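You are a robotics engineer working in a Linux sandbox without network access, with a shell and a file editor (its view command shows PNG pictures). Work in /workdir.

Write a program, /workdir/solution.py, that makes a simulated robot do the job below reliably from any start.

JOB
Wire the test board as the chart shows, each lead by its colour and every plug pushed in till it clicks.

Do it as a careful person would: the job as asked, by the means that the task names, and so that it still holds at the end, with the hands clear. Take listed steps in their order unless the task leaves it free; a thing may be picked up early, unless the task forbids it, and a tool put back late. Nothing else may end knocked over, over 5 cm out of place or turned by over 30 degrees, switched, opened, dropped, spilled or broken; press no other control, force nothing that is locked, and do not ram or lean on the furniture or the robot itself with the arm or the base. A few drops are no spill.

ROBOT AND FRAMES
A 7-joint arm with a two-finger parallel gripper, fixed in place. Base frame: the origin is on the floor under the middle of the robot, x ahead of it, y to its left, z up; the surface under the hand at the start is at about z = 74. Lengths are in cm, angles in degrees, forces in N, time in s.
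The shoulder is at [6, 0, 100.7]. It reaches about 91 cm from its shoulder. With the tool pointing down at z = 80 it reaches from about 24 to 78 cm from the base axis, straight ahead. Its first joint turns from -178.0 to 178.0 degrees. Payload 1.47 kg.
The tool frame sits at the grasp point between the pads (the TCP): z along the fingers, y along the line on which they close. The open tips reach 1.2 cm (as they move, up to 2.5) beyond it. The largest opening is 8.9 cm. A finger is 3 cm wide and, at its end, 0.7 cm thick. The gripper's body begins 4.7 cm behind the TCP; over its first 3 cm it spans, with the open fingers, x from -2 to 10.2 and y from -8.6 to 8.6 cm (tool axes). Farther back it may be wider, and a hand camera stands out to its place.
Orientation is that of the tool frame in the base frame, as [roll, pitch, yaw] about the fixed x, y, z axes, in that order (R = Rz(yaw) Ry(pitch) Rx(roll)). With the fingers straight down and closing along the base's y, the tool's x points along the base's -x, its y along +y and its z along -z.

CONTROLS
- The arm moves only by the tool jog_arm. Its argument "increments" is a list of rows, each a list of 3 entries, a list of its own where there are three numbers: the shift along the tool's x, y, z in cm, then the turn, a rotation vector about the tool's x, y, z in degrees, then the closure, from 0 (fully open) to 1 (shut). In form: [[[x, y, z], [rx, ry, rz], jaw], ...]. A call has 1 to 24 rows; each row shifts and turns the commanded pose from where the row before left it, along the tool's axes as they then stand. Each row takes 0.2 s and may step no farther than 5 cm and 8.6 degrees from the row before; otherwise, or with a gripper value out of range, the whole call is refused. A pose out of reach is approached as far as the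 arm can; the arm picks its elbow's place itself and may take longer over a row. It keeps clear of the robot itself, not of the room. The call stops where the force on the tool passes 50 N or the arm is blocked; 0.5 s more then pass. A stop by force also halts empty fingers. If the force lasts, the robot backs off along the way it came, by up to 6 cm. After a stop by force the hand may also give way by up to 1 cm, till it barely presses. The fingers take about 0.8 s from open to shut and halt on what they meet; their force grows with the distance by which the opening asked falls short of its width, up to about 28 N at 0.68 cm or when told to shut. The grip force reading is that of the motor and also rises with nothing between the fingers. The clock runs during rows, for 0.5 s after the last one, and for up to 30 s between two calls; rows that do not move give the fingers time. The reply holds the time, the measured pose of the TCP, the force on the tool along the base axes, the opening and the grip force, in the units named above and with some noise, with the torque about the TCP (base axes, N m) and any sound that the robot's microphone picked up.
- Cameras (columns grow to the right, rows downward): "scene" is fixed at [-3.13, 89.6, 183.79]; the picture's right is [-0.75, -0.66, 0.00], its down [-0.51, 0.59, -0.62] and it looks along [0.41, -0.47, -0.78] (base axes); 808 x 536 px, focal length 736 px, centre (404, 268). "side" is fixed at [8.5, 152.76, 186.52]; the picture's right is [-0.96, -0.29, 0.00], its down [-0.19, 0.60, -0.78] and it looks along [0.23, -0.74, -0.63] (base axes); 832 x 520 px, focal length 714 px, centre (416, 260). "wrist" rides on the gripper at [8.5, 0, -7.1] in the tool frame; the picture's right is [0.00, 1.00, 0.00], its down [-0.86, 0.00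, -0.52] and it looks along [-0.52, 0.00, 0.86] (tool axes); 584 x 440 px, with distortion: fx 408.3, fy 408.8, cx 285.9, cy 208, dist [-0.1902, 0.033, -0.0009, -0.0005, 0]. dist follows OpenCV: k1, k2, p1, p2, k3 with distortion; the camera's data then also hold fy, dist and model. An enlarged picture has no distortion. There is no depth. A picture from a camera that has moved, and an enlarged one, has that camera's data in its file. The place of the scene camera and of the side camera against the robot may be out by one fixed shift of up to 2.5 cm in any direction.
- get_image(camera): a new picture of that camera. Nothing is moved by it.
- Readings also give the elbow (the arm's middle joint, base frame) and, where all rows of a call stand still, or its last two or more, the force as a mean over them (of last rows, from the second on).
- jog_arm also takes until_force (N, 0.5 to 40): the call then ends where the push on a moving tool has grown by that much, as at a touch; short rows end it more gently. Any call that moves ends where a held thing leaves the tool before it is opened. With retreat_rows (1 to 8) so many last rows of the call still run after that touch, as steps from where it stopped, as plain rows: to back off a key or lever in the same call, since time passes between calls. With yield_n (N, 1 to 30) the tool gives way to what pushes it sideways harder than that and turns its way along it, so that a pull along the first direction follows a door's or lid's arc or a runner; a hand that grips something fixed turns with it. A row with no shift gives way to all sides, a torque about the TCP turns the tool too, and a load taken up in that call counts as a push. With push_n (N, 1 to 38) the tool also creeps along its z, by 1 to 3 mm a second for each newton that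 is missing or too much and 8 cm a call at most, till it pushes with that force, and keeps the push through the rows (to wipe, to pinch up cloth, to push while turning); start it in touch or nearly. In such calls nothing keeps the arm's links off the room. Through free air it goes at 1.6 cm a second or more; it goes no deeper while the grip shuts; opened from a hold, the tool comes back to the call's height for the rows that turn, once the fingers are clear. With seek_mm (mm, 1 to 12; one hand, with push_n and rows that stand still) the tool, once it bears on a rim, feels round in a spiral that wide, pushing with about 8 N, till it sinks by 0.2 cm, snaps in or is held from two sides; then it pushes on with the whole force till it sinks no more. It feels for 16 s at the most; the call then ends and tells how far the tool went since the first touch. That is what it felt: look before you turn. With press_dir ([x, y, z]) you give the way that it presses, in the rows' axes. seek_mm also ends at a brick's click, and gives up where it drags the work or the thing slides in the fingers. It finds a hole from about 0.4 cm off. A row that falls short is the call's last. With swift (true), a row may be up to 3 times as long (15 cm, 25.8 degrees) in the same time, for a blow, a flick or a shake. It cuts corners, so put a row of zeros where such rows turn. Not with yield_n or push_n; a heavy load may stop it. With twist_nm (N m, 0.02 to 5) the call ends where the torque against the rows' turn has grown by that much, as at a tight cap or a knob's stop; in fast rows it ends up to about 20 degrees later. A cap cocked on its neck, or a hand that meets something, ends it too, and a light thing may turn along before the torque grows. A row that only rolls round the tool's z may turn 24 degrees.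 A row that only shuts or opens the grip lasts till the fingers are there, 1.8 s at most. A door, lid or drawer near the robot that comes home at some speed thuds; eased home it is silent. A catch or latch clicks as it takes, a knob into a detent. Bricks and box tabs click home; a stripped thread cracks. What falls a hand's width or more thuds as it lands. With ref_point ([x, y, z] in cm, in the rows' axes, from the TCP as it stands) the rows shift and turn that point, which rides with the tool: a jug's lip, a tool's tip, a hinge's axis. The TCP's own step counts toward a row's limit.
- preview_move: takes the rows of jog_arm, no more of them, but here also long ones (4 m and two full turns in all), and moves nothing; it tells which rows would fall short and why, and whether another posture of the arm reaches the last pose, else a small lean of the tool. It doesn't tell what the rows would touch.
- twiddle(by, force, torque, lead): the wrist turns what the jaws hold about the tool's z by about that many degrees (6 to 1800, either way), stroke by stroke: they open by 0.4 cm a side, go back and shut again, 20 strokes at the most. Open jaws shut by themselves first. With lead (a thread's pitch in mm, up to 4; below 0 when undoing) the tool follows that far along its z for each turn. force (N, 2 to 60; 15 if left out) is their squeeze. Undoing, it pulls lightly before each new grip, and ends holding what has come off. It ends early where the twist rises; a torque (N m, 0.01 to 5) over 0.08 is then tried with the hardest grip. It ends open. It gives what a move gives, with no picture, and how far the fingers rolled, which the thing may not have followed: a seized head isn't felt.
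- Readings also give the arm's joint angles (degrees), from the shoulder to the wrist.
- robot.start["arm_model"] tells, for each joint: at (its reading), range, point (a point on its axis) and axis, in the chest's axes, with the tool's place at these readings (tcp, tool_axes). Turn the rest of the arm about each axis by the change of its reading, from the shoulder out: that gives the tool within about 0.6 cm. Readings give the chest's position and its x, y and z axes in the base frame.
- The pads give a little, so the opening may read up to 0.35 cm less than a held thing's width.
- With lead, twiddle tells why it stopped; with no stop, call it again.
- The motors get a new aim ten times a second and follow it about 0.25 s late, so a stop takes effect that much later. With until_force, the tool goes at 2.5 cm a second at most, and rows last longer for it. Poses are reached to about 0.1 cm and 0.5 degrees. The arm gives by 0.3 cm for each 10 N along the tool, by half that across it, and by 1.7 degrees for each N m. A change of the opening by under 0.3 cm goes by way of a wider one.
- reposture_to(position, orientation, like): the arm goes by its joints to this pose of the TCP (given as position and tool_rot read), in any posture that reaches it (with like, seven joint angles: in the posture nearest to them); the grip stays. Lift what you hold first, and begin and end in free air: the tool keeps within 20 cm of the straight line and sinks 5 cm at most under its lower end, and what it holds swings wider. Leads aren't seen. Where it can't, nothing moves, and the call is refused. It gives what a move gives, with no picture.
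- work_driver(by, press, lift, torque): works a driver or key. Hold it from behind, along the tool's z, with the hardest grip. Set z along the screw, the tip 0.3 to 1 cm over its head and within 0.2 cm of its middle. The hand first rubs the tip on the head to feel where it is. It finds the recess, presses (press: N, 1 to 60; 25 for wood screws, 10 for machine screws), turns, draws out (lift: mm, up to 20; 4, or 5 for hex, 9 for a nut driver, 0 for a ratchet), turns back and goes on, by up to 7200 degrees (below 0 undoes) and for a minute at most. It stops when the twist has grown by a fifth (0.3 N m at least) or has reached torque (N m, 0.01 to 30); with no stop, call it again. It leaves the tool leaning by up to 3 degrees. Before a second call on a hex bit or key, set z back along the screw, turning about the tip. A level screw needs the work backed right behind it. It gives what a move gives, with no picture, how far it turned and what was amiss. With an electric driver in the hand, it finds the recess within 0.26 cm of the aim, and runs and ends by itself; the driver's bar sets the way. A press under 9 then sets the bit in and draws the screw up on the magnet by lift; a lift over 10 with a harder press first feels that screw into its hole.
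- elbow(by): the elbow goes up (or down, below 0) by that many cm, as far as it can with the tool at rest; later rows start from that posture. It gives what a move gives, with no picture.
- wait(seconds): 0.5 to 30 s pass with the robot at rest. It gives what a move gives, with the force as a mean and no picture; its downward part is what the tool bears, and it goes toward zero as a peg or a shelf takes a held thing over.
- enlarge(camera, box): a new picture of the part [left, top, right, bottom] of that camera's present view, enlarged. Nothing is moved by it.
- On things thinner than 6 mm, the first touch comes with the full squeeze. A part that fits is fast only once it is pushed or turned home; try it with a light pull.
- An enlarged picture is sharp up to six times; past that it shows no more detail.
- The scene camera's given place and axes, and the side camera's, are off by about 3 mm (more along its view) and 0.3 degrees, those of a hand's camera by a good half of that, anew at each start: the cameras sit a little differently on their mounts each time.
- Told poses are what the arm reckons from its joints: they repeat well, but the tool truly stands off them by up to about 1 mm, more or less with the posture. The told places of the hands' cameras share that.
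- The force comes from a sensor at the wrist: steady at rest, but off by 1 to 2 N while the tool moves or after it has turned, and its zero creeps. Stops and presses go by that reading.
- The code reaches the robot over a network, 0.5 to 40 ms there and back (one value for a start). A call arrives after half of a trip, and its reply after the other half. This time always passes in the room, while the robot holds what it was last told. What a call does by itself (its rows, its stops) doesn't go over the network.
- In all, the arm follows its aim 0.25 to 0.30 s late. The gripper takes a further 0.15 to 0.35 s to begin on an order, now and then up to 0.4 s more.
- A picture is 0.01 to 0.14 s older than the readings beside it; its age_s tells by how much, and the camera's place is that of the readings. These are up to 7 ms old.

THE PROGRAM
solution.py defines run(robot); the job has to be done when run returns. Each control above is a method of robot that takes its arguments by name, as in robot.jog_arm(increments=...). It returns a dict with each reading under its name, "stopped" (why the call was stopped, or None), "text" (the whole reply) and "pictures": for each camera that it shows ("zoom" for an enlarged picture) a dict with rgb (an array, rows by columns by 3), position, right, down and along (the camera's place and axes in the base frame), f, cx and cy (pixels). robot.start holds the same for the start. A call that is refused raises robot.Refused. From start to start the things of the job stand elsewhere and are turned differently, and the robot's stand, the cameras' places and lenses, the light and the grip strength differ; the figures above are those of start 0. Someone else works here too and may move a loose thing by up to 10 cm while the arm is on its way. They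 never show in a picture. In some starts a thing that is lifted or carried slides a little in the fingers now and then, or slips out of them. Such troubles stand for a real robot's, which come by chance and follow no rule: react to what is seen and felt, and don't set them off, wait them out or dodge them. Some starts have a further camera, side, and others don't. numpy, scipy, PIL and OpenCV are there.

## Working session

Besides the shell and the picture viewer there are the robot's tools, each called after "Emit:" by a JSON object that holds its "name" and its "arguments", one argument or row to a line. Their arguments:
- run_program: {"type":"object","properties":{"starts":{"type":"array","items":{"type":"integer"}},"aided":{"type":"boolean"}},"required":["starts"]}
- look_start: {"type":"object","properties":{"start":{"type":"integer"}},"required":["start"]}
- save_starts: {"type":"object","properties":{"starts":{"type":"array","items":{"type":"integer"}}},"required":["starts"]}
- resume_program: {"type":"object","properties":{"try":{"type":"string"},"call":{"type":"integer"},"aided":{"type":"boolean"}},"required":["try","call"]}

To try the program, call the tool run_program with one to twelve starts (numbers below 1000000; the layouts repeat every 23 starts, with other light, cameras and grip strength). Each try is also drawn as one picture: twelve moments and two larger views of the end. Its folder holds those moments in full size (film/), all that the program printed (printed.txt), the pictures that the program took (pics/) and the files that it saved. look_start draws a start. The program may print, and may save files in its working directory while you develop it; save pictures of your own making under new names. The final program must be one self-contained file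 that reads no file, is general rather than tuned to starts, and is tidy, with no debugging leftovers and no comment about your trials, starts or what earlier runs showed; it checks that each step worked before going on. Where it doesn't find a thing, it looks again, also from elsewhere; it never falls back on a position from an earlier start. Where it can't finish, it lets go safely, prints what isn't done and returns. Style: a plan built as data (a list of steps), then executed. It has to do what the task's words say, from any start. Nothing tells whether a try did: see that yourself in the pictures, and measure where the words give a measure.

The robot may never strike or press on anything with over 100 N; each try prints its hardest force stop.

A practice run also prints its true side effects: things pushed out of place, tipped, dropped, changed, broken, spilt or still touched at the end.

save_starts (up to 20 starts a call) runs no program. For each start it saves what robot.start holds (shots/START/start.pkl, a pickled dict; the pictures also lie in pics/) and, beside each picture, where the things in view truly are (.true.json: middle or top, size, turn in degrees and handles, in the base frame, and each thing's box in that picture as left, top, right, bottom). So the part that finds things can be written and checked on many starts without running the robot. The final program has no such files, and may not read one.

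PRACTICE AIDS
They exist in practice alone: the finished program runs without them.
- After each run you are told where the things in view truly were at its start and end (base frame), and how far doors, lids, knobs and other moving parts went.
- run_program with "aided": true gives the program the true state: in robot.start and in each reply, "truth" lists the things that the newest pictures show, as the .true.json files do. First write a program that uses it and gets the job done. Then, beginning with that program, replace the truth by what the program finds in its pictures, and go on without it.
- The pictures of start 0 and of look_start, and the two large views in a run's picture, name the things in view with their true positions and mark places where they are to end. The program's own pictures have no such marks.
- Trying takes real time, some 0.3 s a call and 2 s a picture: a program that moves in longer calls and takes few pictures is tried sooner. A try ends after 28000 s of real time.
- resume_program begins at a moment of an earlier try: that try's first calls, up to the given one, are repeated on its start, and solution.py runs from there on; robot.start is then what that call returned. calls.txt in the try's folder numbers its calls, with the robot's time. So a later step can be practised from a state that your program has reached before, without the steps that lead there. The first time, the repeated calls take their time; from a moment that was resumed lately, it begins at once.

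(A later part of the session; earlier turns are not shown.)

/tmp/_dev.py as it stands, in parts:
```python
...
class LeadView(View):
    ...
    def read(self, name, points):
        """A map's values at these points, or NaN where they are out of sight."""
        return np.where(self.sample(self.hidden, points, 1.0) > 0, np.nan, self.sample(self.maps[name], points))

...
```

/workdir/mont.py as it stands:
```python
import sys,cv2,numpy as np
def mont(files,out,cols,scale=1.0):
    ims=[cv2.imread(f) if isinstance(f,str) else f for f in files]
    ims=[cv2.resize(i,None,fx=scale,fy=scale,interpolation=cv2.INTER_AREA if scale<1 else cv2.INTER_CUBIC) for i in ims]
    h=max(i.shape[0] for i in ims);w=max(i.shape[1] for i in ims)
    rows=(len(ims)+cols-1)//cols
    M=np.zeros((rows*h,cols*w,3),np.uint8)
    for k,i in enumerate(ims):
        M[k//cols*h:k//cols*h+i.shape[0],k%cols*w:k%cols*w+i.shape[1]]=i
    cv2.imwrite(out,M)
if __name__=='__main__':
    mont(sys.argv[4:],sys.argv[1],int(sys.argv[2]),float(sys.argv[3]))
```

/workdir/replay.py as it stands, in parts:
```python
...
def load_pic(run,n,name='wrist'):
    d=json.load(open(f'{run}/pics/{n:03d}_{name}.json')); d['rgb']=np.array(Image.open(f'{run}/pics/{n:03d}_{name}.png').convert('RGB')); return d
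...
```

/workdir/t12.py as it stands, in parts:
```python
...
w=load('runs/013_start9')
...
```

```bash
cd /workdir && cat src/e_grasp.py
```

```text
# ---------------------------------------------------------------- choosing grasps

@functools.lru_cache(maxsize=None)
def hand_points(opening):
    """Points along the edges of the hand's parts, in the tool frame."""
    points = []
    for corners in hand_parts(opening):
        for i, j in {tuple(sorted(edge)) for face in ConvexHull(corners).simplices
                     for edge in itertools.combinations(face, 2)}:
            gap = 0.7 if corners[:, 2].max() > -7 else 2.0
            points.append(np.linspace(corners[i], corners[j], int(np.linalg.norm(corners[i] - corners[j]) / gap) + 2))
    points = np.concatenate(points)
    return points[np.unique(np.round(points / 0.3), axis=0, return_index=True)[1]]


def board_distance(points):
    """How far each point is from the board and the chart; exact where they are near."""
    distance = -points[..., 0] + BASE_PLATE[0][0]
    near = distance < 1.5
    close = points[near]
    distance[near] = np.min([box_distance(close, box) for box in BOARD_BOXES]
                            + [box_distance(CHART.local(close), CHART_SHEET)], axis=0)
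    return distance


def clearance(tool, opening):
    return board_distance(tool.apply(hand_points(round(opening, 1)))).min()


def obstacles(scene, colour, around, spare, reach=8.0):
    """Points near a place, with their weights; the lead's own parts within `spare` of it are left out."""
    groups = [(scene.clutter, 2.0, None)] + [(points, 1.0, name) for name, points in scene.cables.items()]
    groups += [(plug.points(), 3.0 if plug.socket else 2.0, plug.colour) for plug in scene.plugs]
    points, weights = [], []
    for group, weight, name in groups:
        distance = np.linalg.norm((group - around)[:, :2], axis=1)
        points.append(group[(distance < reach) & (distance > (spare if name == colour else -1))])
        weights.append(np.full(len(points[-1]), weight))
    return np.concatenate(points), np.concatenate(weights)


def crowding(places, axes, openings, points, weights):
    """For each hand pose, how badly the fingers would land on these points or shut on them."""
    if not len(points):
        return np.zeros(len(places))
    x, y, z = np.moveaxis((points[None] - places[:, None]) @ axes, -1, 0)
    x, y = np.abs(x), np.abs(y) - openings[:, None] / 2
    plate = np.minimum(FINGER_HALF_WIDTH - x, FINGER_TIP - z)
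    caught = np.minimum(plate, -y)
    touched = np.max([np.minimum(plate, np.minimum(y, FINGER_THICKNESS - y)),
                      np.minimum(np.minimum(0.9 - x, 1.55 - z), np.minimum(y, 1.3 - y)),
                      np.minimum(np.minimum(0.7 - x, -0.2 - 0.8 * y - z), np.minimum(y, 5.1 - y))], axis=0)
    return (3.0 * (weights * ramp(caught, -0.3, 0.1)).max(axis=1)
            + 2.0 * (weights * ramp(touched, -0.4, 0.1)).max(axis=1))


def place_hands(target, options):
    """Hand poses astride a target, for rows of (heading, lean, roll, opening, tip height, ahead, aside).

    The tip height is that of the fingers' lowest corner over the table; ahead is how far their
    front corners lie beyond the target's middle."""
    heading, lean, roll, opening, height, ahead, aside = options.T
    axes = Rotation.from_euler("ZXY", np.c_[heading, roll, -lean], degrees=True).as_matrix() * [1, -1, -1]
    forward = np.c_[np.cos(np.radians(heading)), np.sin(np.radians(heading)), 0 * heading]
    sag = np.abs(axes[:, 2, 0]) * FINGER_HALF_WIDTH + np.abs(axes[:, 2, 1]) * (opening / 2 + FINGER_THICKNESS)
    rules = np.stack([np.tile(Z, (len(options), 1)), forward, axes[:, :, 1]], axis=1)
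    wanted = np.c_[height + sag - target[2], ahead - FINGER_HALF_WIDTH * np.sum(axes[:, :, 0] * forward, axis=1), aside]
    tips = target + np.linalg.solve(rules, wanted[..., None])[..., 0]
    return tips - FINGER_TIP * axes[:, :, 2], axes


def bite(places, axes, sides):
    """For each hand pose, the share of the two given sets of points that the worse pad covers."""
    x, _, z = np.moveaxis((sides.reshape(-1, 3)[None] - places[:, None]) @ axes, -1, 0)
    covered = ramp(np.abs(x), 1.6, 1.3) * ramp(z, FINGER_TIP, FINGER_TIP - 0.25)
    return covered.reshape(len(places), 2, -1).mean(axis=2).min(axis=1)


@dataclass
class Move:
    """A way to handle a plug: with no opening the shut fingers rake it out from the board."""
    cost: float
    plug: Plug
    tool: Pose
    opening: float = 0.0
    socket: str = None  # None if the hold only serves to shift the plug
    landing: np.ndarray = None  # where the other end is to be laid first, if it has to be


def first_feasible(arm, costs, places, axes, openings):
    """The cheapest hand pose that is in reach and keeps off the board, as (cost, index), or None."""
    best, solved = None, 0
    for index in np.argsort(costs)[:2500]:
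        if costs[index] > (best[0] if best else 30) or solved > 40:
            break
        tool = Pose(places[index], axes[index])
        room = clearance(tool, openings[index])
        cost = costs[index] + 3 * max(0.0, 0.55 - room)
        if room > 0.12 and (best is None or cost < best[0]) and clearance(withdrawn(tool), openings[index]) > 0.12:
            solved += 1
            if arm.reaches(tool) and arm.reaches(withdrawn(tool)):
                best = (cost, index)
    return best


def withdrawn(tool, distance=3.5):
    return tool.shifted(-distance * tool.R[:, 2])


def tool_at_socket(socket, held, back=0.0, up=0.0):
    """The tool pose that puts a held plug in line with a socket, so far short of home."""
    return seat(socket).shifted(np.array([-back, 0.0, up])) @ held.inverse()


def can_insert(arm, socket, held):
    home = tool_at_socket(socket, held)
    return clearance(home, RELEASE_OPENING) > 0.05 and arm.reaches(home) and arm.reaches(tool_at_socket(socket, held, 4, 3))


def squared(held):
    """A held plug's pose as the flat pads leave it: midway between them and parallel to them."""
    x = unit(held.R[:, 0] * [1, 0, 1])
    return Pose(held.p * [1, 0, 1], np.c_[x, -Y, np.cross(x, -Y)])


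def against_board(plug):
    """Whether a loose plug lies so near the sockets that seated plugs would shut it in."""
    return plug.pose.p[0] > -6.2 and abs(plug.pose.p[1]) < 28.5


def lies_under(scene, plug):
    """Whether another lead lies across this plug."""
    points, _ = obstacles(scene, plug.colour, plug.pose.p, 9.0)
    x, y, z = plug.pose.local(points).T
    return np.sum((np.abs(x) < 2.3) & (np.abs(y) < 0.6) & (z > 0.4) & (z < 3.0)) >= 3


def plug_grasp(arm, scene, plug, socket, rng, noise):
    """The best grasp of a plug: one that can seat it in this socket, or else one that can shift it."""
    pose = plug.pose
    tilt = np.degrees(np.arcsin(pose.R[2, 1]))
    heights = [0.05, 0.5, 0.75] if pose.p[2] < 1.5 else [max(0.05, pose.p[2] - drop) for drop in (1.3, 0.7, 0.2)]
    turned = {0: (28, 20, 12, 3), 180: (3, 15)}
    options = np.array([(pose.heading + flip, lean + pose.pitch * (-1 if flip else 1), roll, opening, height, ahead, aside)
                        for flip, leans in turned.items() for lean in leans
                        for roll in (0, -7, 7, -13, 13, -19, 19)
                        for opening, aside in ((2.8, 0), (2.1, 0), (2.1, -0.15), (2.1, 0.15))
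                        for height in heights for ahead in (1.1, 0.5, -0.3, 2.2, 3.1)
                        if lean < 15 or abs(roll) < 15])
    places, axes = place_hands(pose.p, options)
    sides = np.array([grid(np.linspace(-1.3, 1.3, 7), [y], np.linspace(-0.5, 0.55, 6)) for y in (-0.7, 0.7)])
    hold = bite(places, axes, pose.apply(sides.reshape(2, -1, 3)))
    options, places, axes, hold = (values[hold > 0.05] for values in (options, places, axes, hold))
    heading, lean, roll, opening, height, ahead, aside = options.T
    flipped = heading != pose.heading
    skew = np.abs(roll - np.where(flipped, -tilt, tilt))
    seats = ~flipped & (ahead < 1.2) & (hold > 0.2) & (skew < 10) & (lean - pose.pitch > 8)
    costs = (crowding(places, axes, opening, *obstacles(scene, plug.colour, pose.p, 4.0))
             + 3.0 * ~seats + 6 * np.maximum(0.33 - hold, 0) + 0.04 * skew + 0.015 * np.abs(lean - 22)
             + 0.5 * (2.8 - opening) + 1.5 * np.abs(aside) + 0.2 * np.abs(ahead - 1.1) + noise * rng.random(len(hold)))

    def held(index):
        return squared(Pose(places[index], axes[index]).inverse() @ pose)

    fits = np.flatnonzero(seats)
    verdicts = {}
    for index in fits:
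        key = (lean[index], height[index], ahead[index])
        if key not in verdicts:
            verdicts[key] = can_insert(arm, socket, held(index))
        if not verdicts[key]:
            seats[index], costs[index] = False, costs[index] + 3.0
    best = first_feasible(arm, costs, places, axes, opening)
    if best is None:
        return None
    cost, index = best
    return Move(cost + 1.5 * lies_under(scene, plug), plug, Pose(places[index], axes[index]), opening[index],
                socket if seats[index] else None)


def rake_stroke(arm, scene, plug, rng, noise):
    """The best place for the shut fingers between the board and a plug's lead, or None."""
    centre, cable = plug.pose.p, scene.cables[plug.colour]
    own = np.r_[plug.points(), cable[np.linalg.norm(cable - centre, axis=1) < 10]]
    others = np.concatenate([other.points() for other in scene.plugs if other is not plug] + [scene.clutter])
    spots = grid(np.arange(-7.0, -1.0, 0.2), centre[1] + np.arange(-8, 8.1, 0.8), [0.0]).reshape(-1, 3)

    def swept(points, half_width):
        offsets = points[None] - spots[:, None]
        return (np.abs(offsets[..., 1]) < half_width) & (offsets[..., 0] < 0) & (points[:, 0] > RAKE_END - 1.5)

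    caught = swept(own, 1.0) & (own[:, 2] < 2.0)
    lever = np.where(caught, np.linalg.norm(own - centre, axis=1), np.inf).min(axis=1)
    gap = spots[:, 0] - np.where(caught, own[:, 0], -np.inf).max(axis=1)
    spot_costs = 2.5 + 0.2 * lever + 0.5 * np.abs(gap - 1.0) + 1.0 * swept(others, 2.0).any(axis=1)
    places, axes, costs = [], [], []
    for side, roll in itertools.product((1, -1), (15, 25, 35, 43)):
        hand = hand_axes(90 * side, 0, -roll * side)
        corner = hand @ [0, -side * FINGER_THICKNESS, FINGER_TIP]
        places.append(spots[spot_costs < 8] + RAKE_HEIGHT * Z - corner)
        axes.append(np.tile(hand, (len(places[-1]), 1, 1)))
        costs.append(spot_costs[spot_costs < 8] + 0.015 * roll)
    places, axes, costs = map(np.concatenate, (places, axes, costs))
    shut = np.zeros(len(costs))
    costs += crowding(places, axes, shut, *obstacles(scene, None, centre, 0.0, 11.0)) + noise * rng.random(len(costs))
    best = first_feasible(arm, costs, places, axes, shut)
    return best and Move(best[0], plug, Pose(places[best[1]], axes[best[1]]))


def bother(scene, colour, lying):
    """How much the other leads would be in the way of a plug that is laid down so."""
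    points, weights = obstacles(scene, colour, lying.p, 9.0)
    x, y, z = lying.local(points).T
    gap = np.maximum(np.abs(x + 0.3) - 2.4, np.abs(y) - 0.7)
    return (weights * (ramp(gap, 0.7, 0.1) + ramp(gap, 2.2, 1.2) * np.where(z > -0.1, 1.0, 0.3))).max(initial=0)


def resting_place(arm, scene, colour, held, side, anchor, rng):
    """A tool pose that lays the held plug on a free spot with its cable well stretched, or None.

    side is +1 if the plug is the lead's left end; anchor is where the other end is fast, if it is."""
    here = (arm.pose @ held).p
    found = []
    for spot in grid(np.arange(-18, -7.4, 0.75), np.arange(-34, 36.1, 1.0), [BODY[2]]).reshape(-1, 3):
        way = np.linalg.norm((spot - here)[:2])
        if anchor is None:
            facing, fits = side, -4 < side * (spot[1] - here[1]) < 9
        else:
            facing = np.sign(spot[1] - anchor[1])
            fits = abs(spot[1] - anchor[1]) > STRETCH - 4 and np.linalg.norm(spot - anchor) < CABLE_LENGTH - 3
        for heading in (90, 65, 40) if fits else ():
            lying = Pose(spot, turn(Z, facing * heading))
            found.append((bother(scene, colour, lying) + 0.06 * way + 0.01 * abs(heading - 75) + 0.4 * rng.random()
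                          + 0.5 * max(0.0, spot[0] + 8.5), lying))
    for _, lying in sorted(found, key=lambda item: item[0])[:80]:
        tool, regrasp = lying @ held.inverse(), Pose(lying.p + 3 * Z, hand_axes(lying.heading, 12))
        if clearance(tool, RELEASE_OPENING) > 0.5 and arm.reaches(tool) and arm.reaches(regrasp):
            return tool
    return None


def landing_place(arm, scene, colour, sockets, rng):
    """Where to hold one end of a dangling lead so that the other comes down on a free spot.

    Returns the socket for the held end and that place, or None."""
    found = []
    for (socket, side), stretch, x in itertools.product(zip(sockets, (-1, 1)), (28, 31, 34), (-7.5, -10, -12.5)):
        top = np.array([x, SOCKETS[socket] + side * stretch, DANGLE_HEIGHT])
        tail = Pose(np.array([x - 6.0, top[1], BODY[2]]), turn(Z, 90 * side))
        if abs(top[1]) < 35:
            found.append((bother(scene, colour, tail) + 0.1 * abs(x + 8.5) + 0.5 * rng.random(), socket, top))
    for _, socket, top in sorted(found, key=lambda item: item[0]):
        if arm.reaches(Pose(top + 3 * Z, hand_axes(0, 20))):
            return socket, top
    return None
```

```bash
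cd /workdir && cat src/f_job.py src/z_debug.py
```

```text
# ---------------------------------------------------------------- the job

class Wirer:
    """The steps of the job, and what they have found out so far."""

    def __init__(self, robot):
        self.robot, self.arm = robot, Arm(robot)
        self.mount = tool_pose(robot.start).inverse() @ View(robot.start["pictures"]["wrist"]).camera
        self.rng = np.random.default_rng(0)
        self.outlook = functools.lru_cache(maxsize=None)(self.outlook)
        self.face_pictures = []
        self.wiring = {}  # colour: its two sockets, the left one first
        self.clicked = {}  # socket: the colour of the plug that clicked into it
        self.setbacks = dict.fromkeys(COLOURS, 0.0)
        self.unseen = dict.fromkeys(COLOURS, 0)  # for how many surveys a lead has lacked a plug
        self.scene = None

    # ---- looking

    def outlook(self, camera, target):
        """A tool pose in reach from which the wrist camera looks at a target from about this place."""
        arm, camera, target = self.arm, np.array(camera, float), np.array(target, float)
        outward = unit((camera - arm.frame.local(arm.kinematics.shoulder)) * [1, 1, 0])
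        facing = np.degrees(np.arctan2(outward[1], outward[0]))
        choices = itertools.product((0, 3, -3, 6, -6, 10, -10, -14), (0, 5, 10), (0, facing / 2, facing, 60, -60, 100, -100))
        for shift, rise, spin in sorted(choices, key=lambda c: abs(c[0]) + 1.2 * c[1] + abs(c[2]) / 10):
            place = camera + shift * outward + rise * Z
            along = unit(target - place)
            down = unit(np.cross(along, turn(Z, spin) @ -Y))
            tool = Pose(place, np.c_[np.cross(down, along), down, along]) @ self.mount.inverse()
            joints = arm.kinematics.solve(arm.frame @ tool)
            if joints is not None and joints[3] < 158 and clearance(tool, FULL_OPENING) > 4:
                return tool
        return None

    def pictures_from(self, stations):
        """Go to each (camera place, target) in turn and yield a wrist picture from there."""
        for camera, target in stations:
            tool = self.outlook(tuple(camera), target)
            if tool is not None:
                self.arm.travel(tool)
                yield self.arm.picture()

    def lead_view(self, picture, holding=False):
        arm = self.arm
        return LeadView(picture, arm.frame, arm.camera_offset, arm.pose, arm.opening, holding)

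    def close_view(self, point, reach, holding=False):
        """An enlarged wrist picture of what lies within reach of a point."""
        arm, start = self.arm, self.robot.start["pictures"]["wrist"]
        view = View(start)
        view.camera = arm.pose @ self.mount
        size = np.array(view.rgb.shape[1::-1])
        half = np.minimum(size / size[1] * reach * start["f"] / np.linalg.norm(point - view.camera.p), size / 2)
        middle = np.clip(view.project(point), half, size - half)
        return self.lead_view(arm.picture(np.r_[middle - half, middle + half]), holding)

    def rise(self):
        """Take the empty hand up and away from the board."""
        arm = self.arm
        here = arm.pose
        if here.p[2] < SAFE_HEIGHT - 1:
            arm.move(Pose(np.array([min(here.p[0], -7.0), here.p[1], SAFE_HEIGHT]), here.R))

    def survey(self, jitter=0.0):
        arm = self.arm
        self.rise()
        arm.jaw = 1.0
        arm.stay()
        stations = [(np.array(camera) + jitter * self.rng.uniform(-1, 1, 3), target) for camera, target in SURVEY]
        if arm.pose.p[1] < 0:
            stations.reverse()
        views = [self.lead_view(picture) for picture in self.pictures_from(stations)]
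        self.scene = Scene(views)
        #DBG debug_scene(self, views)

    # ---- finding the board and the chart

    def spot_board(self):
        """Find the board roughly with the room's cameras, or failing that by looking round."""
        arm, start = self.arm, self.robot.start
        table = Pose(np.r_[arm.kinematics.shoulder[:2], TABLE_HEIGHT_GUESS])
        fixed = [name for name in start["pictures"] if name != "wrist"]
        pictures = [start["pictures"][name] for name in fixed]
        for azimuth in (0, 45, 90, -45, -90, None):
            for picture in pictures:
                score, pose = match_block_tops([View(picture)], table, 90, 1.0, np.arange(-180, 180, 4))
                if score > 0.65:
                    arm.frame = pose
                    return
            if azimuth is not None:
                arm.travel(Pose(table.apply(turn(Z, azimuth) @ [36, 0, 42]), hand_axes(azimuth, 45)))
                pictures = [arm.picture()] + [self.robot.get_image(camera=name)["pictures"][name] for name in fixed]
        raise Trouble("the test board was not found")

    def measure_board(self):
        """Find the wrist camera's true place, and then the board's exact pose from its sockets."""
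        arm = self.arm
        here = arm.pose
        if here.p[0] > -6:
            arm.move(Pose(np.array([-6.0, here.p[1], max(here.p[2], 28.0)]), here.R))
        arm.set_opening(FULL_OPENING)
        offsets = []
        for shift in (0, 4, -4):
            stations = [((-7, shift, 42), (-4, shift, 0)), ((-22, 12 + shift, 27), (-5, 12 + shift, 0)),
                        ((-22, shift - 12, 27), (-5, shift - 12, 0))]
            pictures = []
            for picture in self.pictures_from(stations):
                pictures.append(picture)
                offsets.append(camera_offset(picture, tool_pose(arm.reading)))
            offsets = [offset for offset in offsets if offset is not None]
            if offsets:
                arm.camera_offset = np.median(offsets, axis=0)
            _, rough = match_block_tops(self.views(pictures), Pose(), 5, 0.35, np.arange(-12, 12.1, 1.0))
            arm.frame = arm.frame @ rough
            found, exact = fit_board(self.views(pictures[1:]))
            #DBG log("board", offsets, rough.p, exact.p, exact.heading, found)
            if len(found) >= 8:
                arm.frame = arm.frame @ exact
                self.face_pictures = pictures[1:]
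                return
        raise Trouble("the board's sockets were not found")

    def views(self, pictures):
        return [View(picture, self.arm.frame, self.arm.camera_offset) for picture in pictures]

    def study_chart(self):
        stations = [((-14 + back, aside, 48), (11, aside, 17)) for back, aside in ((0, 0), (-4, 4), (2, -4), (-6, 0))]
        for picture in self.pictures_from(stations):
            rows = read_chart(self.views([picture])[0], self.views(self.face_pictures))
            if rows:
                self.wiring = {colour: sorted((device, letter), key=SOCKETS.get, reverse=True)
                               for device, colour, letter in rows}
                return
        raise Trouble("the chart could not be read")

    # ---- deciding what to take next

    def open_sockets(self, colour):
        return [socket for socket in self.wiring[colour] if self.clicked.get(socket) != colour]

    def anchor(self, colour):
        """Where the lead's cable leaves the plug that is already in, if one is."""
        done = [socket for socket in self.wiring[colour] if self.clicked.get(socket) == colour]
        return seat(done[0]).apply([-BODY[0] - BOOT_LENGTH, 0, 0]) if done else None

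    def errands(self, colour):
        """For each plug of a lead that could be taken next: (handicap, plug, its socket).

        The socket is None where the whole lead has to be drawn out and laid anew. Leads that lie
        against the board come first, then half-wired ones, then those nearest to the board."""
        sockets, setbacks = self.open_sockets(colour), self.setbacks[colour]
        plugs = [plug for plug in self.scene.plugs if plug.colour == colour]
        loose = [plug for plug in plugs if plug.socket is None]
        handicap = setbacks - 0.1 * max((plug.pose.p[0] for plug in loose), default=0) - 6.0 * any(map(against_board, loose))
        for plug in plugs if sockets else ():
            mate = next((other for other in plugs if other is not plug), None)
            free = [socket for socket in sockets if not (mate and mate.socket == socket)]
            side = self.side_of(plug)
            stretch = side * (SOCKETS[sockets[0 if side > 0 else -1]] - mate.pose.p[1]) if mate else 0.0
            if self.clicked.get(plug.socket) == colour:
                if mate or self.unseen[colour] > 1:
                    yield 8.0 + 0.3 * setbacks, plug, None
            elif plug.socket in free or len(free) == 1:
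                yield handicap - 2.0, plug, plug.socket if plug.socket in free else free[0]
            elif stretch > STRETCH - 1:
                yield handicap + 0.1 * max(0.0, STRETCH + 8 - stretch), plug, free[0 if side > 0 else 1]
            else:
                yield handicap, plug, None

    def side_of(self, plug):
        """+1 for a lead's left end, -1 for its right end."""
        mates = [other for other in self.scene.plugs if other.colour == plug.colour and other is not plug]
        return 1 if (plug.pose.p[1] > mates[0].pose.p[1] if mates else plug.pose.R[1, 0] > 0) else -1

    def moves_for(self, plug, socket):
        """The ways in which the hand could deal with a plug."""
        arm, scene, colour = self.arm, self.scene, plug.colour
        noise = min(0.5 * self.setbacks[colour], 1.5)
        socket, landing = (socket, None) if socket else (
            landing_place(arm, scene, colour, self.wiring[colour], self.rng) or (self.wiring[colour][0], None))
        grasp = plug_grasp(arm, scene, plug, socket, self.rng, noise)
        if grasp and grasp.socket:
            covers = any(against_board(other) and abs(other.pose.p[1] - SOCKETS[socket]) < 6
                         for other in scene.loose if other is not plug)
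            grasp.landing, grasp.cost = landing, grasp.cost + 5.0 * covers + 6.0 * (landing is not None)
        if grasp and (grasp.socket or plug.socket is None):
            yield grasp
        if plug.socket is None and against_board(plug) and not (grasp and grasp.cost < 2.5):
            stroke = rake_stroke(arm, scene, plug, self.rng, noise)
            if stroke:
                yield stroke

    def choose_move(self):
        errands = [errand for colour in self.wiring for errand in self.errands(colour)]
        best = (np.inf, None)
        for handicap, plug, socket in sorted(errands, key=lambda errand: errand[0]):
            for move in self.moves_for(plug, socket) if handicap < best[0] else ():
                #DBG log("option", plug.colour, plug.pose.p, round(plug.pose.heading), "%.2f + %.2f" % (handicap, move.cost), move.opening, move.socket, move.landing)
                if handicap + move.cost < best[0]:
                    best = (handicap + move.cost, move)
        return best[1]

    # ---- handling a plug

    def free_move(self, *goals, **options):
        stopped = self.arm.move(*goals, **options)
        if stopped:
            raise Trouble(f"a move was stopped: {stopped}")

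    def reach_for(self, move):
        """Bring the fingers down beside a plug, after a close look at it; returns the plug's pose."""
        arm, plug, near = self.arm, move.plug, withdrawn(move.tool)
        for height in (SAFE_HEIGHT, 15.0, 11.0):
            above = Pose(np.r_[near.p[:2], max(height, near.p[2])], near.R)
            if arm.reaches(above) and clearance(above, move.opening) > 0.5:
                break
        arm.travel(above)
        arm.jaw = 1 - move.opening / FULL_OPENING
        self.free_move(near.shifted(1.5 * Z), step=3.0)
        self.free_move(near, step=0.6)
        pose, tool = plug.pose, move.tool
        if move.opening:
            view = self.close_view(plug.pose.p, 5.0)
            pose, _ = fit_plug([view], plug.colour, plug.pose, (0.5, 0.5, 0.05, 1, 1, 10))
            score = plug_scores([view], plug.colour, pose.p[None], pose.R[None])[0]
            #DBG debug_fit("near", view, plug.colour, pose, plug.pose, _, score)
            if score < 0.6 or np.linalg.norm(pose.p - plug.pose.p) > 0.8:
                raise Trouble(f"the {plug.colour} plug is not where it was seen")
            swing = turn(Z, wrap(pose.heading - plug.pose.heading))
            refined = Pose(np.r_[pose.p[:2], plug.pose.p[2]] + swing @ (tool.p - plug.pose.p), swing @ tool.R)
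            tool = refined if clearance(refined, move.opening) > 0.05 else tool
        self.free_move(withdrawn(tool, 2.0), step=1.0)
        arm.move(tool, step=0.25, until_force=3.0)
        if np.linalg.norm(arm.pose.p - tool.p) > 0.45:
            raise Trouble(f"the fingers met something beside the {plug.colour} plug")
        return pose

    def rake(self, move):
        """Sweep a plug out from the board with the shut fingers."""
        arm = self.arm
        self.reach_for(move)
        tips = move.tool.apply([0, 0, FINGER_TIP])
        arm.move(move.tool.shifted(min(RAKE_END - tips[0], -2.5) * X), step=0.4, until_force=8.0)
        self.free_move(withdrawn(arm.pose.shifted(0.3 * X), 3.0), step=1.0)

    def take(self, move):
        """Shut the fingers on a plug; returns its pose in the tool frame."""
        arm, pose = self.arm, self.reach_for(move)
        arm.set_opening(0)
        if not 1.2 < arm.opening < 1.95:
            raise Trouble(f"the fingers shut to {arm.opening} cm on the {move.plug.colour} plug")
        return arm.pose.inverse() @ pose

    def carry(self, *goals):
        """Move a held plug gently; its lead must not catch on anything."""
        stopped = self.arm.move(*goals, step=0.5, until_force=7.0)
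        if self.arm.opening < 1.0:
            raise Trouble("the plug slipped out")
        if stopped:
            raise Trouble(f"carrying was cut short: {stopped}")

    def route(self, goal):
        """Waypoints to a tool pose, bowed away from the board as far as the hand needs."""
        poses = self.arm.path(self.arm.pose, goal, 2.0)
        shares = np.arange(1, len(poses) + 1) / len(poses)
        for bow in np.arange(0, 12, 1.5):
            bowed = [pose.shifted(-bow * np.sqrt(np.sin(np.pi * share) + 1e-9) * X) for pose, share in zip(poses, shares)]
            if all(clearance(pose, 1.5) > 1.0 for pose in bowed[:-1]):
                break
        return bowed

    def lift(self, plug, height):
        """Raise a plug, drawing it back along its cable and away from the board or out of its socket."""
        here = self.arm.pose
        back = -unit(plug.pose.R[:, 0] * [1, 1, 0])
        back[0] = min(back[0], 0.0) if plug.pose.p[0] > -10 else back[0]
        out = -X * np.clip(plug.pose.p[0] + 8, 0, 3)
        rise = max(height - plug.pose.p[2], 1.0) * Z
        if plug.socket:
            self.clicked.pop(plug.socket, None)
            self.arm.move(here.shifted(-2.5 * X), step=0.3, until_force=25.0)
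            self.arm.sounds.clear()
            self.carry(here.shifted(-4 * X + rise))
        elif lies_under(self.scene, plug):
            self.carry(here.shifted(3.5 * back + 0.3 * Z), here.shifted(4 * back + out + rise))
        else:
            self.carry(here.shifted(0.3 * out + 0.8 * Z), here.shifted(2.0 * back + out + rise))

    def lay_out(self, socket, held, top):
        """Lift the held end till the lead dangles, and pay the lead out along the table toward a socket."""
        here = (self.arm.pose @ held).p
        stations = [(min(here[0], -9.0), here[1], here[2] + 6), (top[0], (here[1] + top[1]) / 2, top[2] - 4), top,
                    (top[0], SOCKETS[socket], CARRY_HEIGHT + 1)]
        for station in stations:
            self.carry(*self.route(Pose(np.array(station)) @ held.inverse()))

    def let_go(self):
        arm = self.arm
        arm.set_opening(max(RELEASE_OPENING, arm.opening + 0.5))
        arm.move(withdrawn(arm.pose), step=1.2)

    def lay_down(self, colour, held, side):
        """Lay the held plug on a free spot."""
        arm = self.arm
        tool = resting_place(arm, self.scene, colour, held, side, self.anchor(colour), self.rng)
        if tool is None:
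            raise Trouble(f"there is no free spot for the {colour} plug")
        self.carry(*self.route(Pose(np.r_[tool.p[:2], arm.pose.p[2]], tool.R)))
        arm.move(tool.shifted(0.1 * Z), step=0.3, until_force=3.0)
        self.let_go()

    def push_home(self, socket, held):
        """Bring the held plug to its socket and push; tells whether it clicked."""
        arm = self.arm
        self.carry(*self.route(tool_at_socket(socket, held, 3.5, CARRY_HEIGHT - SOCKET_HEIGHT)))
        for up, spiral in ((0.0, 5.0), (0.4, 8.0)):
            self.carry(tool_at_socket(socket, held, 3.0, 0.3))
            #DBG debug_hand(self, held)
            self.carry(tool_at_socket(socket, held, PIN_LENGTH + 0.8, up))
            heard = len(arm.sounds)
            arm.move(tool_at_socket(socket, held, 0.1, up), step=0.2, until_force=4.0)
            #DBG log("touch", (arm.pose @ held).apply([2.4, 0, 0]) - seat(socket).apply([2.4, 0, 0]))
            arm.stay(3, push_n=30.0, seek_mm=spiral, press_dir=(arm.pose.R.T @ X).tolist())
            #DBG log("pushed", (arm.pose @ held).apply([2.4, 0, 0]) - seat(socket).apply([2.4, 0, 0]), arm.sounds)
            if arm.sounds[heard:] and arm.sounds[-1].endswith("snap"):
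                return True
            arm.move(arm.pose.shifted(-1.5 * X), step=0.3)
        return False

    def handle(self, move):
        """Take a plug and seat it, or shift it to where it can be taken better."""
        plug, socket, side = move.plug, move.socket, self.side_of(move.plug)
        self.setbacks[plug.colour] += 0.5
        if not move.opening:
            self.rake(move)
            return
        held = self.take(move)
        #DBG debug_hand(self, held)
        if socket and self.arm.opening < 1.5:
            held = squared(held)
            self.lift(plug, CARRY_HEIGHT)
            if move.landing is not None:
                self.lay_out(socket, held, move.landing)
                side = np.sign(SOCKETS[socket] - move.landing[1])
            if self.push_home(socket, held):
                self.clicked[socket], self.setbacks[plug.colour] = plug.colour, 0
                self.let_go()
                return
        else:
            self.lift(plug, 3.0)
        self.lay_down(plug.colour, held, side)

    def recover(self):
        """Set down whatever the fingers hold, and let go."""
        arm = self.arm
        here = arm.pose
        if arm.jaw == 1.0 and arm.opening > 0.2 and here.p[2] > 3.5:
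            out = Pose(np.array([min(here.p[0], -9.0), here.p[1], here.p[2]]), here.R)
            arm.move(out, step=0.5, until_force=6.0)
            arm.move(Pose(np.r_[arm.pose.p[:2], 2.5], here.R), step=0.4, until_force=3.0)
        if arm.opening > 0.2:
            self.let_go()

    def take_stock(self):
        """Look at the table anew, and strike off the plugs that have come out again."""
        self.survey(jitter=3.0 if any(self.unseen.values()) else 0.0)
        popped = "pop" in " ".join(self.arm.sounds)
        self.arm.sounds.clear()
        seen = {plug.socket: plug.colour for plug in self.scene.seated}
        empty = [socket for socket, colour in self.clicked.items() if seen.get(socket) != colour]
        for colour in COLOURS:
            found = sum(plug.colour == colour for plug in self.scene.plugs)
            self.unseen[colour] = self.unseen[colour] + 1 if found < 2 else 0
        for socket in empty or (list(self.clicked) if popped else []):
            if popped or self.unseen[self.clicked[socket]] not in (1, 2):
                del self.clicked[socket]
        #DBG log("seen", len(seen), "clicked", len(self.clicked), "empty", empty, "popped", popped, "unseen", {c: n for c, n in self.unseen.items() if n})
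        return not empty

    def wire(self):
        """Seat one plug after another, looking at the table anew each time, till all are seen to be in."""
        for _ in range(MOST_ROUNDS):
            if self.take_stock() and not self.missing():
                return
            move = self.choose_move()
            if move is None:
                continue
            #DBG debug_grasp(move)
            try:
                self.handle(move)
            except Trouble as trouble:
                print(f"Starting over with the {move.plug.colour} lead: {trouble}")
                #DBG log("TROUBLE", trouble)
                self.setbacks[move.plug.colour] += 0.5
                self.recover()
        raise Trouble("too many rounds")

    def missing(self):
        return [f"the {colour} lead is not in {socket}" for colour in self.wiring for socket in self.open_sockets(colour)]


PLAN = [
    ("find the board", Wirer.spot_board),
    ("measure its sockets", Wirer.measure_board),
    ("read the chart", Wirer.study_chart),
    ("plug in every lead", Wirer.wire),
    ("clear the hand", Wirer.rise),
]


def run(robot):
    #DBG robot = Logged(robot)
    wirer = Wirer(robot)
    for number, (_, step) in enumerate(PLAN):
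        try:
            step(wirer)
        except Trouble as trouble:
            print(f"Not done: {', '.join(name for name, _ in PLAN[number:-1])} ({trouble}).", *wirer.missing(), sep="\n")
            return
    print("The board is wired as the chart shows.")


import pickle, time
np.set_printoptions(precision=2, suppress=True, linewidth=200)
_LOG = {"n": 0, "t": 0.0, "f": None, "last": None}
COL = {'red': (0, 0, 255), 'yellow': (0, 220, 255), 'green': (0, 200, 0), 'blue': (255, 80, 0), 'white': (255, 255, 255)}
def log(*a):
    with open("log.txt", "a") as f:
        print("%d t%.0f" % (_LOG["n"], _LOG["t"]), *a, file=f)
def _bgr(rgb): return np.ascontiguousarray(np.clip(rgb, 0, 255).astype(np.uint8)[:, :, ::-1])
class Logged:
    def __init__(s, robot): s.r = robot; s.start = robot.start; s.Refused = robot.Refused; s.arm = None; s.calls = {}
    def __getattr__(s, name):
        def f(**k):
            if _LOG["t"] > 1250 and not _LOG.get("over"): _LOG["over"] = 1; raise SystemExit("dev time cap")
            _LOG["n"] += 1
            try: r = getattr(s.r, name)(**k)
            except s.r.Refused as e:
                log("  REFUSED", name, e); raise
            _LOG["t"] = r.get("time", _LOG["t"]); _LOG["last"] = r
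            if r.get("truth"): _LOG["truth"] = r["truth"]
            s.calls[_LOG["n"]] = {a: b for a, b in r.items() if a not in ("pictures", "text")}
            if name not in ("get_image", "enlarge"):
                P = _LOG["arm"].frame.inverse() @ tool_pose(r) if "arm" in _LOG else tool_pose(r)
                log("  .", name[:4], len(k.get("increments", [])), {a: b for a, b in k.items() if a in ("until_force", "push_n")} or "", P.p,
                    "F", r["contact_force"], "o", r["opening"], "q", np.round(r["joint angles"]).astype(int), r.get("heard", ""), (r["stopped"] or "")[:110])
            return r
        return f
_init = Arm.__init__
def _arm_init(self, robot): _init(self, robot); _LOG["arm"] = self
Arm.__init__ = _arm_init
def draw_scene(S, V, k=10):
    P = grid(np.arange(6, -30, -1 / k), np.arange(46, -46, -1 / k), [0.3])[:, :, 0]
    im = np.zeros(P.shape[:2] + (3,), np.float32); best = np.full(P.shape[:2], 1e9)
    for v in V:
        d = np.linalg.norm(P - v.camera.p, axis=-1); d[v.sample(v.hand.astype(np.uint8), P, 1.) > 0] = 1e9; m = d < best; best[m] = d[m]; im[m] = v.colours(P[m], 0)
    im = _bgr(im * 0.6); px = lambda p: (int((46 - p[1]) * k), int((6 - p[0]) * k))
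    for c, pts in S.cables.items():
        for p in pts: cv2.circle(im, px(p), 1, COL[c] if p[2] < 0.6 else (255, 0, 255) if p[2] < 1.2 else (255, 255, 0) if p[2] < 2.5 else (0, 128, 255), -1)
    for g in S.plugs:
        q = g.pose.apply([[1.5, .7, 0], [2.4, 0, 0], [1.5, -.7, 0], [-1.5, -.7, 0], [-1.5, .7, 0]]); cv2.polylines(im, [np.array([px(p) for p in q])], True, COL[g.colour], 1)
        cv2.putText(im, g.socket or '%.1f' % g.pose.p[2], px(g.pose.p + [2, 1, 0]), 0, .4, (255, 255, 255))
    return im
def debug_scene(w, views):
    im = draw_scene(w.scene, views); cv2.putText(im, str(_LOG["n"]), (5, 20), 0, .7, (255, 255, 255))
    _LOG["im"] = (im, "scene_%03d.jpg" % _LOG["n"]); cv2.imwrite(_LOG["im"][1], im)
    a = w.arm
    pickle.dump(dict(frame=(a.frame.p, a.frame.R), off=a.camera_offset, calls=w.robot.calls, wiring=w.wiring,
                     start={k: v for k, v in w.robot.start.items() if k != "pictures"}), open("state.pkl", "wb"))
    sc = {k: max(plug_scores(views, c, seat(k).p[None], seat(k).R[None])[0] for c in COLOURS) for k in SOCKETS}
    log("seat scores min in %.2f max out %.2f" % (min([v for k, v in sc.items() if k in w.clicked] + [9]), max([v for k, v in sc.items() if k not in w.clicked] + [-9])))
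    log("SCENE", "; ".join("%s %.1f %.1f %.1f %d" % (g.colour[0], *g.pose.p, g.pose.heading) for g in w.scene.loose))
def debug_grasp(g):
    R = g.tool.R
    log("MOVE", g.plug.colour, g.plug.pose.p, g.socket, g.landing, "cost %.2f" % g.cost, "o", g.opening, "tool", g.tool.p, "lean %.0f roll %.0f" % (np.degrees(np.arcsin(R[2, 0])), np.degrees(np.arcsin(-R[2, 1]))),
        "held", g.plug and g.tool.local(g.plug.pose.p))
    im, name = _LOG["im"]
    for part in hand_parts(g.opening)[0:6:3]:
        q = g.tool.apply(part[part[:, 2] > 2])[[0, 1, 3, 2]]
        cv2.polylines(im, [np.array([(int((46 - p[1]) * 10), int((6 - p[0]) * 10)) for p in q])], True, (0, 0, 0), 2)
    cv2.imwrite(name, im)
def debug_fit(name, view, colour, pose, before, support, extra):
    d = before.inverse() @ pose
    log("FIT", name, colour, "shift", d.p, "turn", Rotation.from_matrix(d.R).as_rotvec(degrees=True), "support", support, extra)
    im = _bgr(view.rgb)
    for P, c in ((before, (255, 0, 255)), (pose, (0, 0, 0))):
        cv2.polylines(im, [cv2.convexHull(np.round(view.project(P.apply(BODY_SURFACE)) * 8).astype(np.int32))], True, c, 1, cv2.LINE_AA, 3)
    cv2.circle(im, tuple(int(a) for a in view.project(pose.apply([2.4, 0, 0]))), 3, (0, 0, 255), -1)
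    cv2.putText(im, "%d %s" % (_LOG["n"], name), (5, 25), 0, .8, (255, 255, 255), 2)
    cv2.imwrite("fit_%03d_%s.jpg" % (_LOG["n"], name), im)
def true_plugs(w):
    T = _LOG.get("truth") or []
    if isinstance(T, dict): T = T.get("things", [])
    return [(t["name"][:-5], w.arm.frame.local(t["centre"]), t) for t in T if t["name"].endswith("plug")]
def debug_hand(w, held):
    a = w.arm; expected = a.pose @ held
    view = w.close_view(expected.p, 3.4, holding=True)
    T = sorted(true_plugs(w), key=lambda t: np.linalg.norm(t[1] - expected.p))
    if T: log("TRUE in hand", T[0][0], expected.local(T[0][1]), T[0][2].get("tilt"), T[0][2].get("size"), "o", a.opening)
    im = _bgr(view.rgb)
    cv2.polylines(im, [cv2.convexHull(np.round(view.project(expected.apply(BODY_SURFACE)) * 8).astype(np.int32))], True, (255, 0, 255), 1, cv2.LINE_AA, 3)
    cv2.putText(im, "%d hand" % _LOG["n"], (5, 25), 0, .8, (255, 255, 255), 2)
    cv2.imwrite("fit_%03d_hand.jpg" % _LOG["n"], im)
    pickle.dump(dict(tool=(a.pose.p, a.pose.R), held=(held.p, held.R), frame=(a.frame.p, a.frame.R), off=a.camera_offset, true=T[:1], o=a.opening), open("hand_%03d.pkl" % _LOG["n"], "wb"))
```

```bash
cd /workdir && cat replay.py t12.py dev.py t8.py lg.sh; ls runs runs/013* | head -80; nproc
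```

```text
from dev import *
from PIL import Image
class Rb: pass
def load_pic(run,n,name='wrist'):
    d=json.load(open(f'{run}/pics/{n:03d}_{name}.json')); d['rgb']=np.array(Image.open(f'{run}/pics/{n:03d}_{name}.png').convert('RGB')); return d
def load(run):
    st=pickle.load(open(f'{run}/state.pkl','rb')); r=Rb(); r.start=dict(st['start']); r.start['pictures']={'wrist':load_pic(run,0)}
    w=Wirer(r); w.arm.frame=Pose(*st['frame']); w.arm.camera_offset=st['off']; w.wiring=st['wiring']; w.calls=st['calls']; w.run=run
    return w
def survey_pics(w,n):
    ks=sorted(int(os.path.basename(f).split('_')[0]) for f in glob.glob(w.run+'/pics/*_wrist.png'))
    ks=[k for k in ks if n-10<k<=n][-5:]
    return [(load_pic(w.run,k),w.calls[k]) for k in ks]
def survey_views(w,n):
    a=w.arm
    return [LeadView(p,a.frame,a.camera_offset,a.frame.inverse()@tool_pose(r),r['opening']) for p,r in survey_pics(w,n)]
from replay import *
w=load('runs/013_start9')
P=grid([0],np.arange(28,-28,-0.05),np.arange(11,0,-0.05))[0].transpose(1,0,2)
ims=[bgr(v.colours(P,0)*1.3) for v in survey_views(w,574)[::2]]+[bgr(v.colours(P,0)*1.3) for v in survey_views(w,26)[1:2]]
mont(ims,'v/a.png',1)
import pickle,time,glob,os,sys,json
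SRC=['a_head','b_view','b2_arm','c_board','d_leads','e_grasp','f_job']
_s=''.join(open(f'/workdir/src/{n}.py').read() for n in SRC if os.path.exists(f'/workdir/src/{n}.py'))
if os.environ.get('DBG'): _s=_s.replace('#DBG ','')
open('/tmp/_dev.py','w').write(_s)
exec(compile(_s,'/tmp/_dev.py','exec'))
np.set_printoptions(precision=2,suppress=True,linewidth=170)
from mont import mont
def bgr(rgb): return np.ascontiguousarray(np.clip(rgb,0,255).astype(np.uint8)[:,:,::-1])
from dev import *
class R: pass
for s in sys.argv[1:]:
    L=pickle.load(open(f'runs/011_start{s}/log.pkl','rb')); p,Rm,off=pickle.load(open(f'runs/011_start{s}/fit.pkl','rb')); F=Pose(p,Rm)
    V=[LeadView(q,F,off,F.inverse()@tool_pose(r),r['opening']) for n,q,r in L['pics'] if n=='survey']
    r=R(); r.start=pickle.load(open(f'shots/{s}/start.pkl','rb')); w=Wirer(r); w.arm.frame=F; S=w.scene=Scene(V)
    w.wiring=dict(red=['SCALE','C'],blue=['READER','B'],yellow=['A','VALVES'],green=['E','DOOR'],white=['D','LAMP'])
    t=time.time()
    print(s,[None if (o:=w.outlook(*st)) is None else (o@w.mount).p.round().astype(int).tolist()+[round(w.arm.kinematics.twist(o)+w.arm.kinematics.azimuth(o.p))] for st in SURVEY+[((-14,0,48),(11,0,17)),((-7,0,42),(-4,0,0)),((-22,12,27),(-5,12,0)),((-22,-12,27),(-5,-12,0))]],round(time.time()-t,1))
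    for c in w.wiring:
      for h,g,so in w.errands(c):
        t=time.time(); M=list(w.moves_for(g,so))
        print('  ',g.colour,g.pose.p,round(g.pose.heading),'h%.1f'%h,so,[('%.2f'%G.cost,G.socket,float(G.opening),'l%.0f r%.0f'%(np.degrees(np.arcsin(G.tool.R[2,0])),np.degrees(np.arcsin(-G.tool.R[2,1]))),G.landing if G.opening else G.tool.apply([0,0,2.45])) for G in M],'%.1fs'%(time.time()-t))
#!/bin/bash
grep -v '  \. ' $1/log.txt | grep -E "${2:-MOVE|TROUBLE|pushed|TRUE}" | sed 's/stopped in row.*//; s/ held .*//; s/np.float64//g; s/  */ /g; s/\[ /[/g' | cut -c1-${3:-150}
runs:
003_start0
004_start0
005_start0
006_start0
008_start0
009_start0
010_start0
011_start1
011_start15
011_start17
011_start2
011_start21
011_start9
012_start0
013_start1
013_start15
013_start2
013_start9
014_start2
015_start15

runs/013_start1:
calls.txt
film
film.png
fit_065_near.jpg
fit_069_hand.jpg
fit_073_hand.jpg
fit_095_near.jpg
fit_099_hand.jpg
fit_104_hand.jpg
fit_126_near.jpg
fit_130_hand.jpg
fit_134_hand.jpg
fit_156_near.jpg
fit_160_hand.jpg
fit_165_hand.jpg
fit_187_near.jpg
fit_191_hand.jpg
fit_195_hand.jpg
fit_217_near.jpg
fit_221_hand.jpg
fit_226_hand.jpg
fit_248_near.jpg
fit_252_hand.jpg
fit_257_hand.jpg
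fit_279_near.jpg
fit_283_hand.jpg
fit_288_hand.jpg
fit_310_near.jpg
fit_331_near.jpg
fit_352_near.jpg
fit_356_hand.jpg
fit_374_near.jpg
fit_378_hand.jpg
fit_383_hand.jpg
fit_405_near.jpg
fit_409_hand.jpg
fit_432_near.jpg
fit_453_near.jpg
fit_457_hand.jpg
fit_483_near.jpg
fit_487_hand.jpg
fit_512_near.jpg
fit_516_hand.jpg
fit_537_near.jpg
fit_541_hand.jpg
fit_623_near.jpg
fit_627_hand.jpg
hand_069.pkl
hand_073.pkl
hand_099.pkl
hand_104.pkl
hand_130.pkl
hand_134.pkl
hand_160.pkl
hand_165.pkl
hand_191.pkl
hand_195.pkl
2
```

```bash
cd /workdir && python3 - <<'E'
import re
s=open('replay.py').read()
s=s.replace("return [(load_pic(w.run,k),w.calls[k]) for k in ks]","return [(load_pic(w.run,k),next(w.calls[j] for j in range(k,0,-1) if 'position' in w.calls.get(j,{}))) for k in ks]")
open('replay.py','w').write(s)
E
python3 t12.py; ls runs/013_start9/scene* | tr '\n' ' '
```

```text
runs/013_start9/scene_026.jpg runs/013_start9/scene_045.jpg runs/013_start9/scene_064.jpg runs/013_start9/scene_093.jpg runs/013_start9/scene_113.jpg runs/013_start9/scene_142.jpg runs/013_start9/scene_161.jpg runs/013_start9/scene_191.jpg runs/013_start9/scene_221.jpg runs/013_start9/scene_251.jpg runs/013_start9/scene_280.jpg runs/013_start9/scene_305.jpg runs/013_start9/scene_330.jpg runs/013_start9/scene_360.jpg runs/013_start9/scene_380.jpg runs/013_start9/scene_410.jpg runs/013_start9/scene_440.jpg runs/013_start9/scene_469.jpg runs/013_start9/scene_494.jpg runs/013_start9/scene_519.jpg runs/013_start9/scene_544.jpg runs/013_start9/scene_574.jpg runs/013_start9/scene_594.jpg runs/013_start9/scene_605.jpg runs/013_start9/scene_635.jpg 
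```

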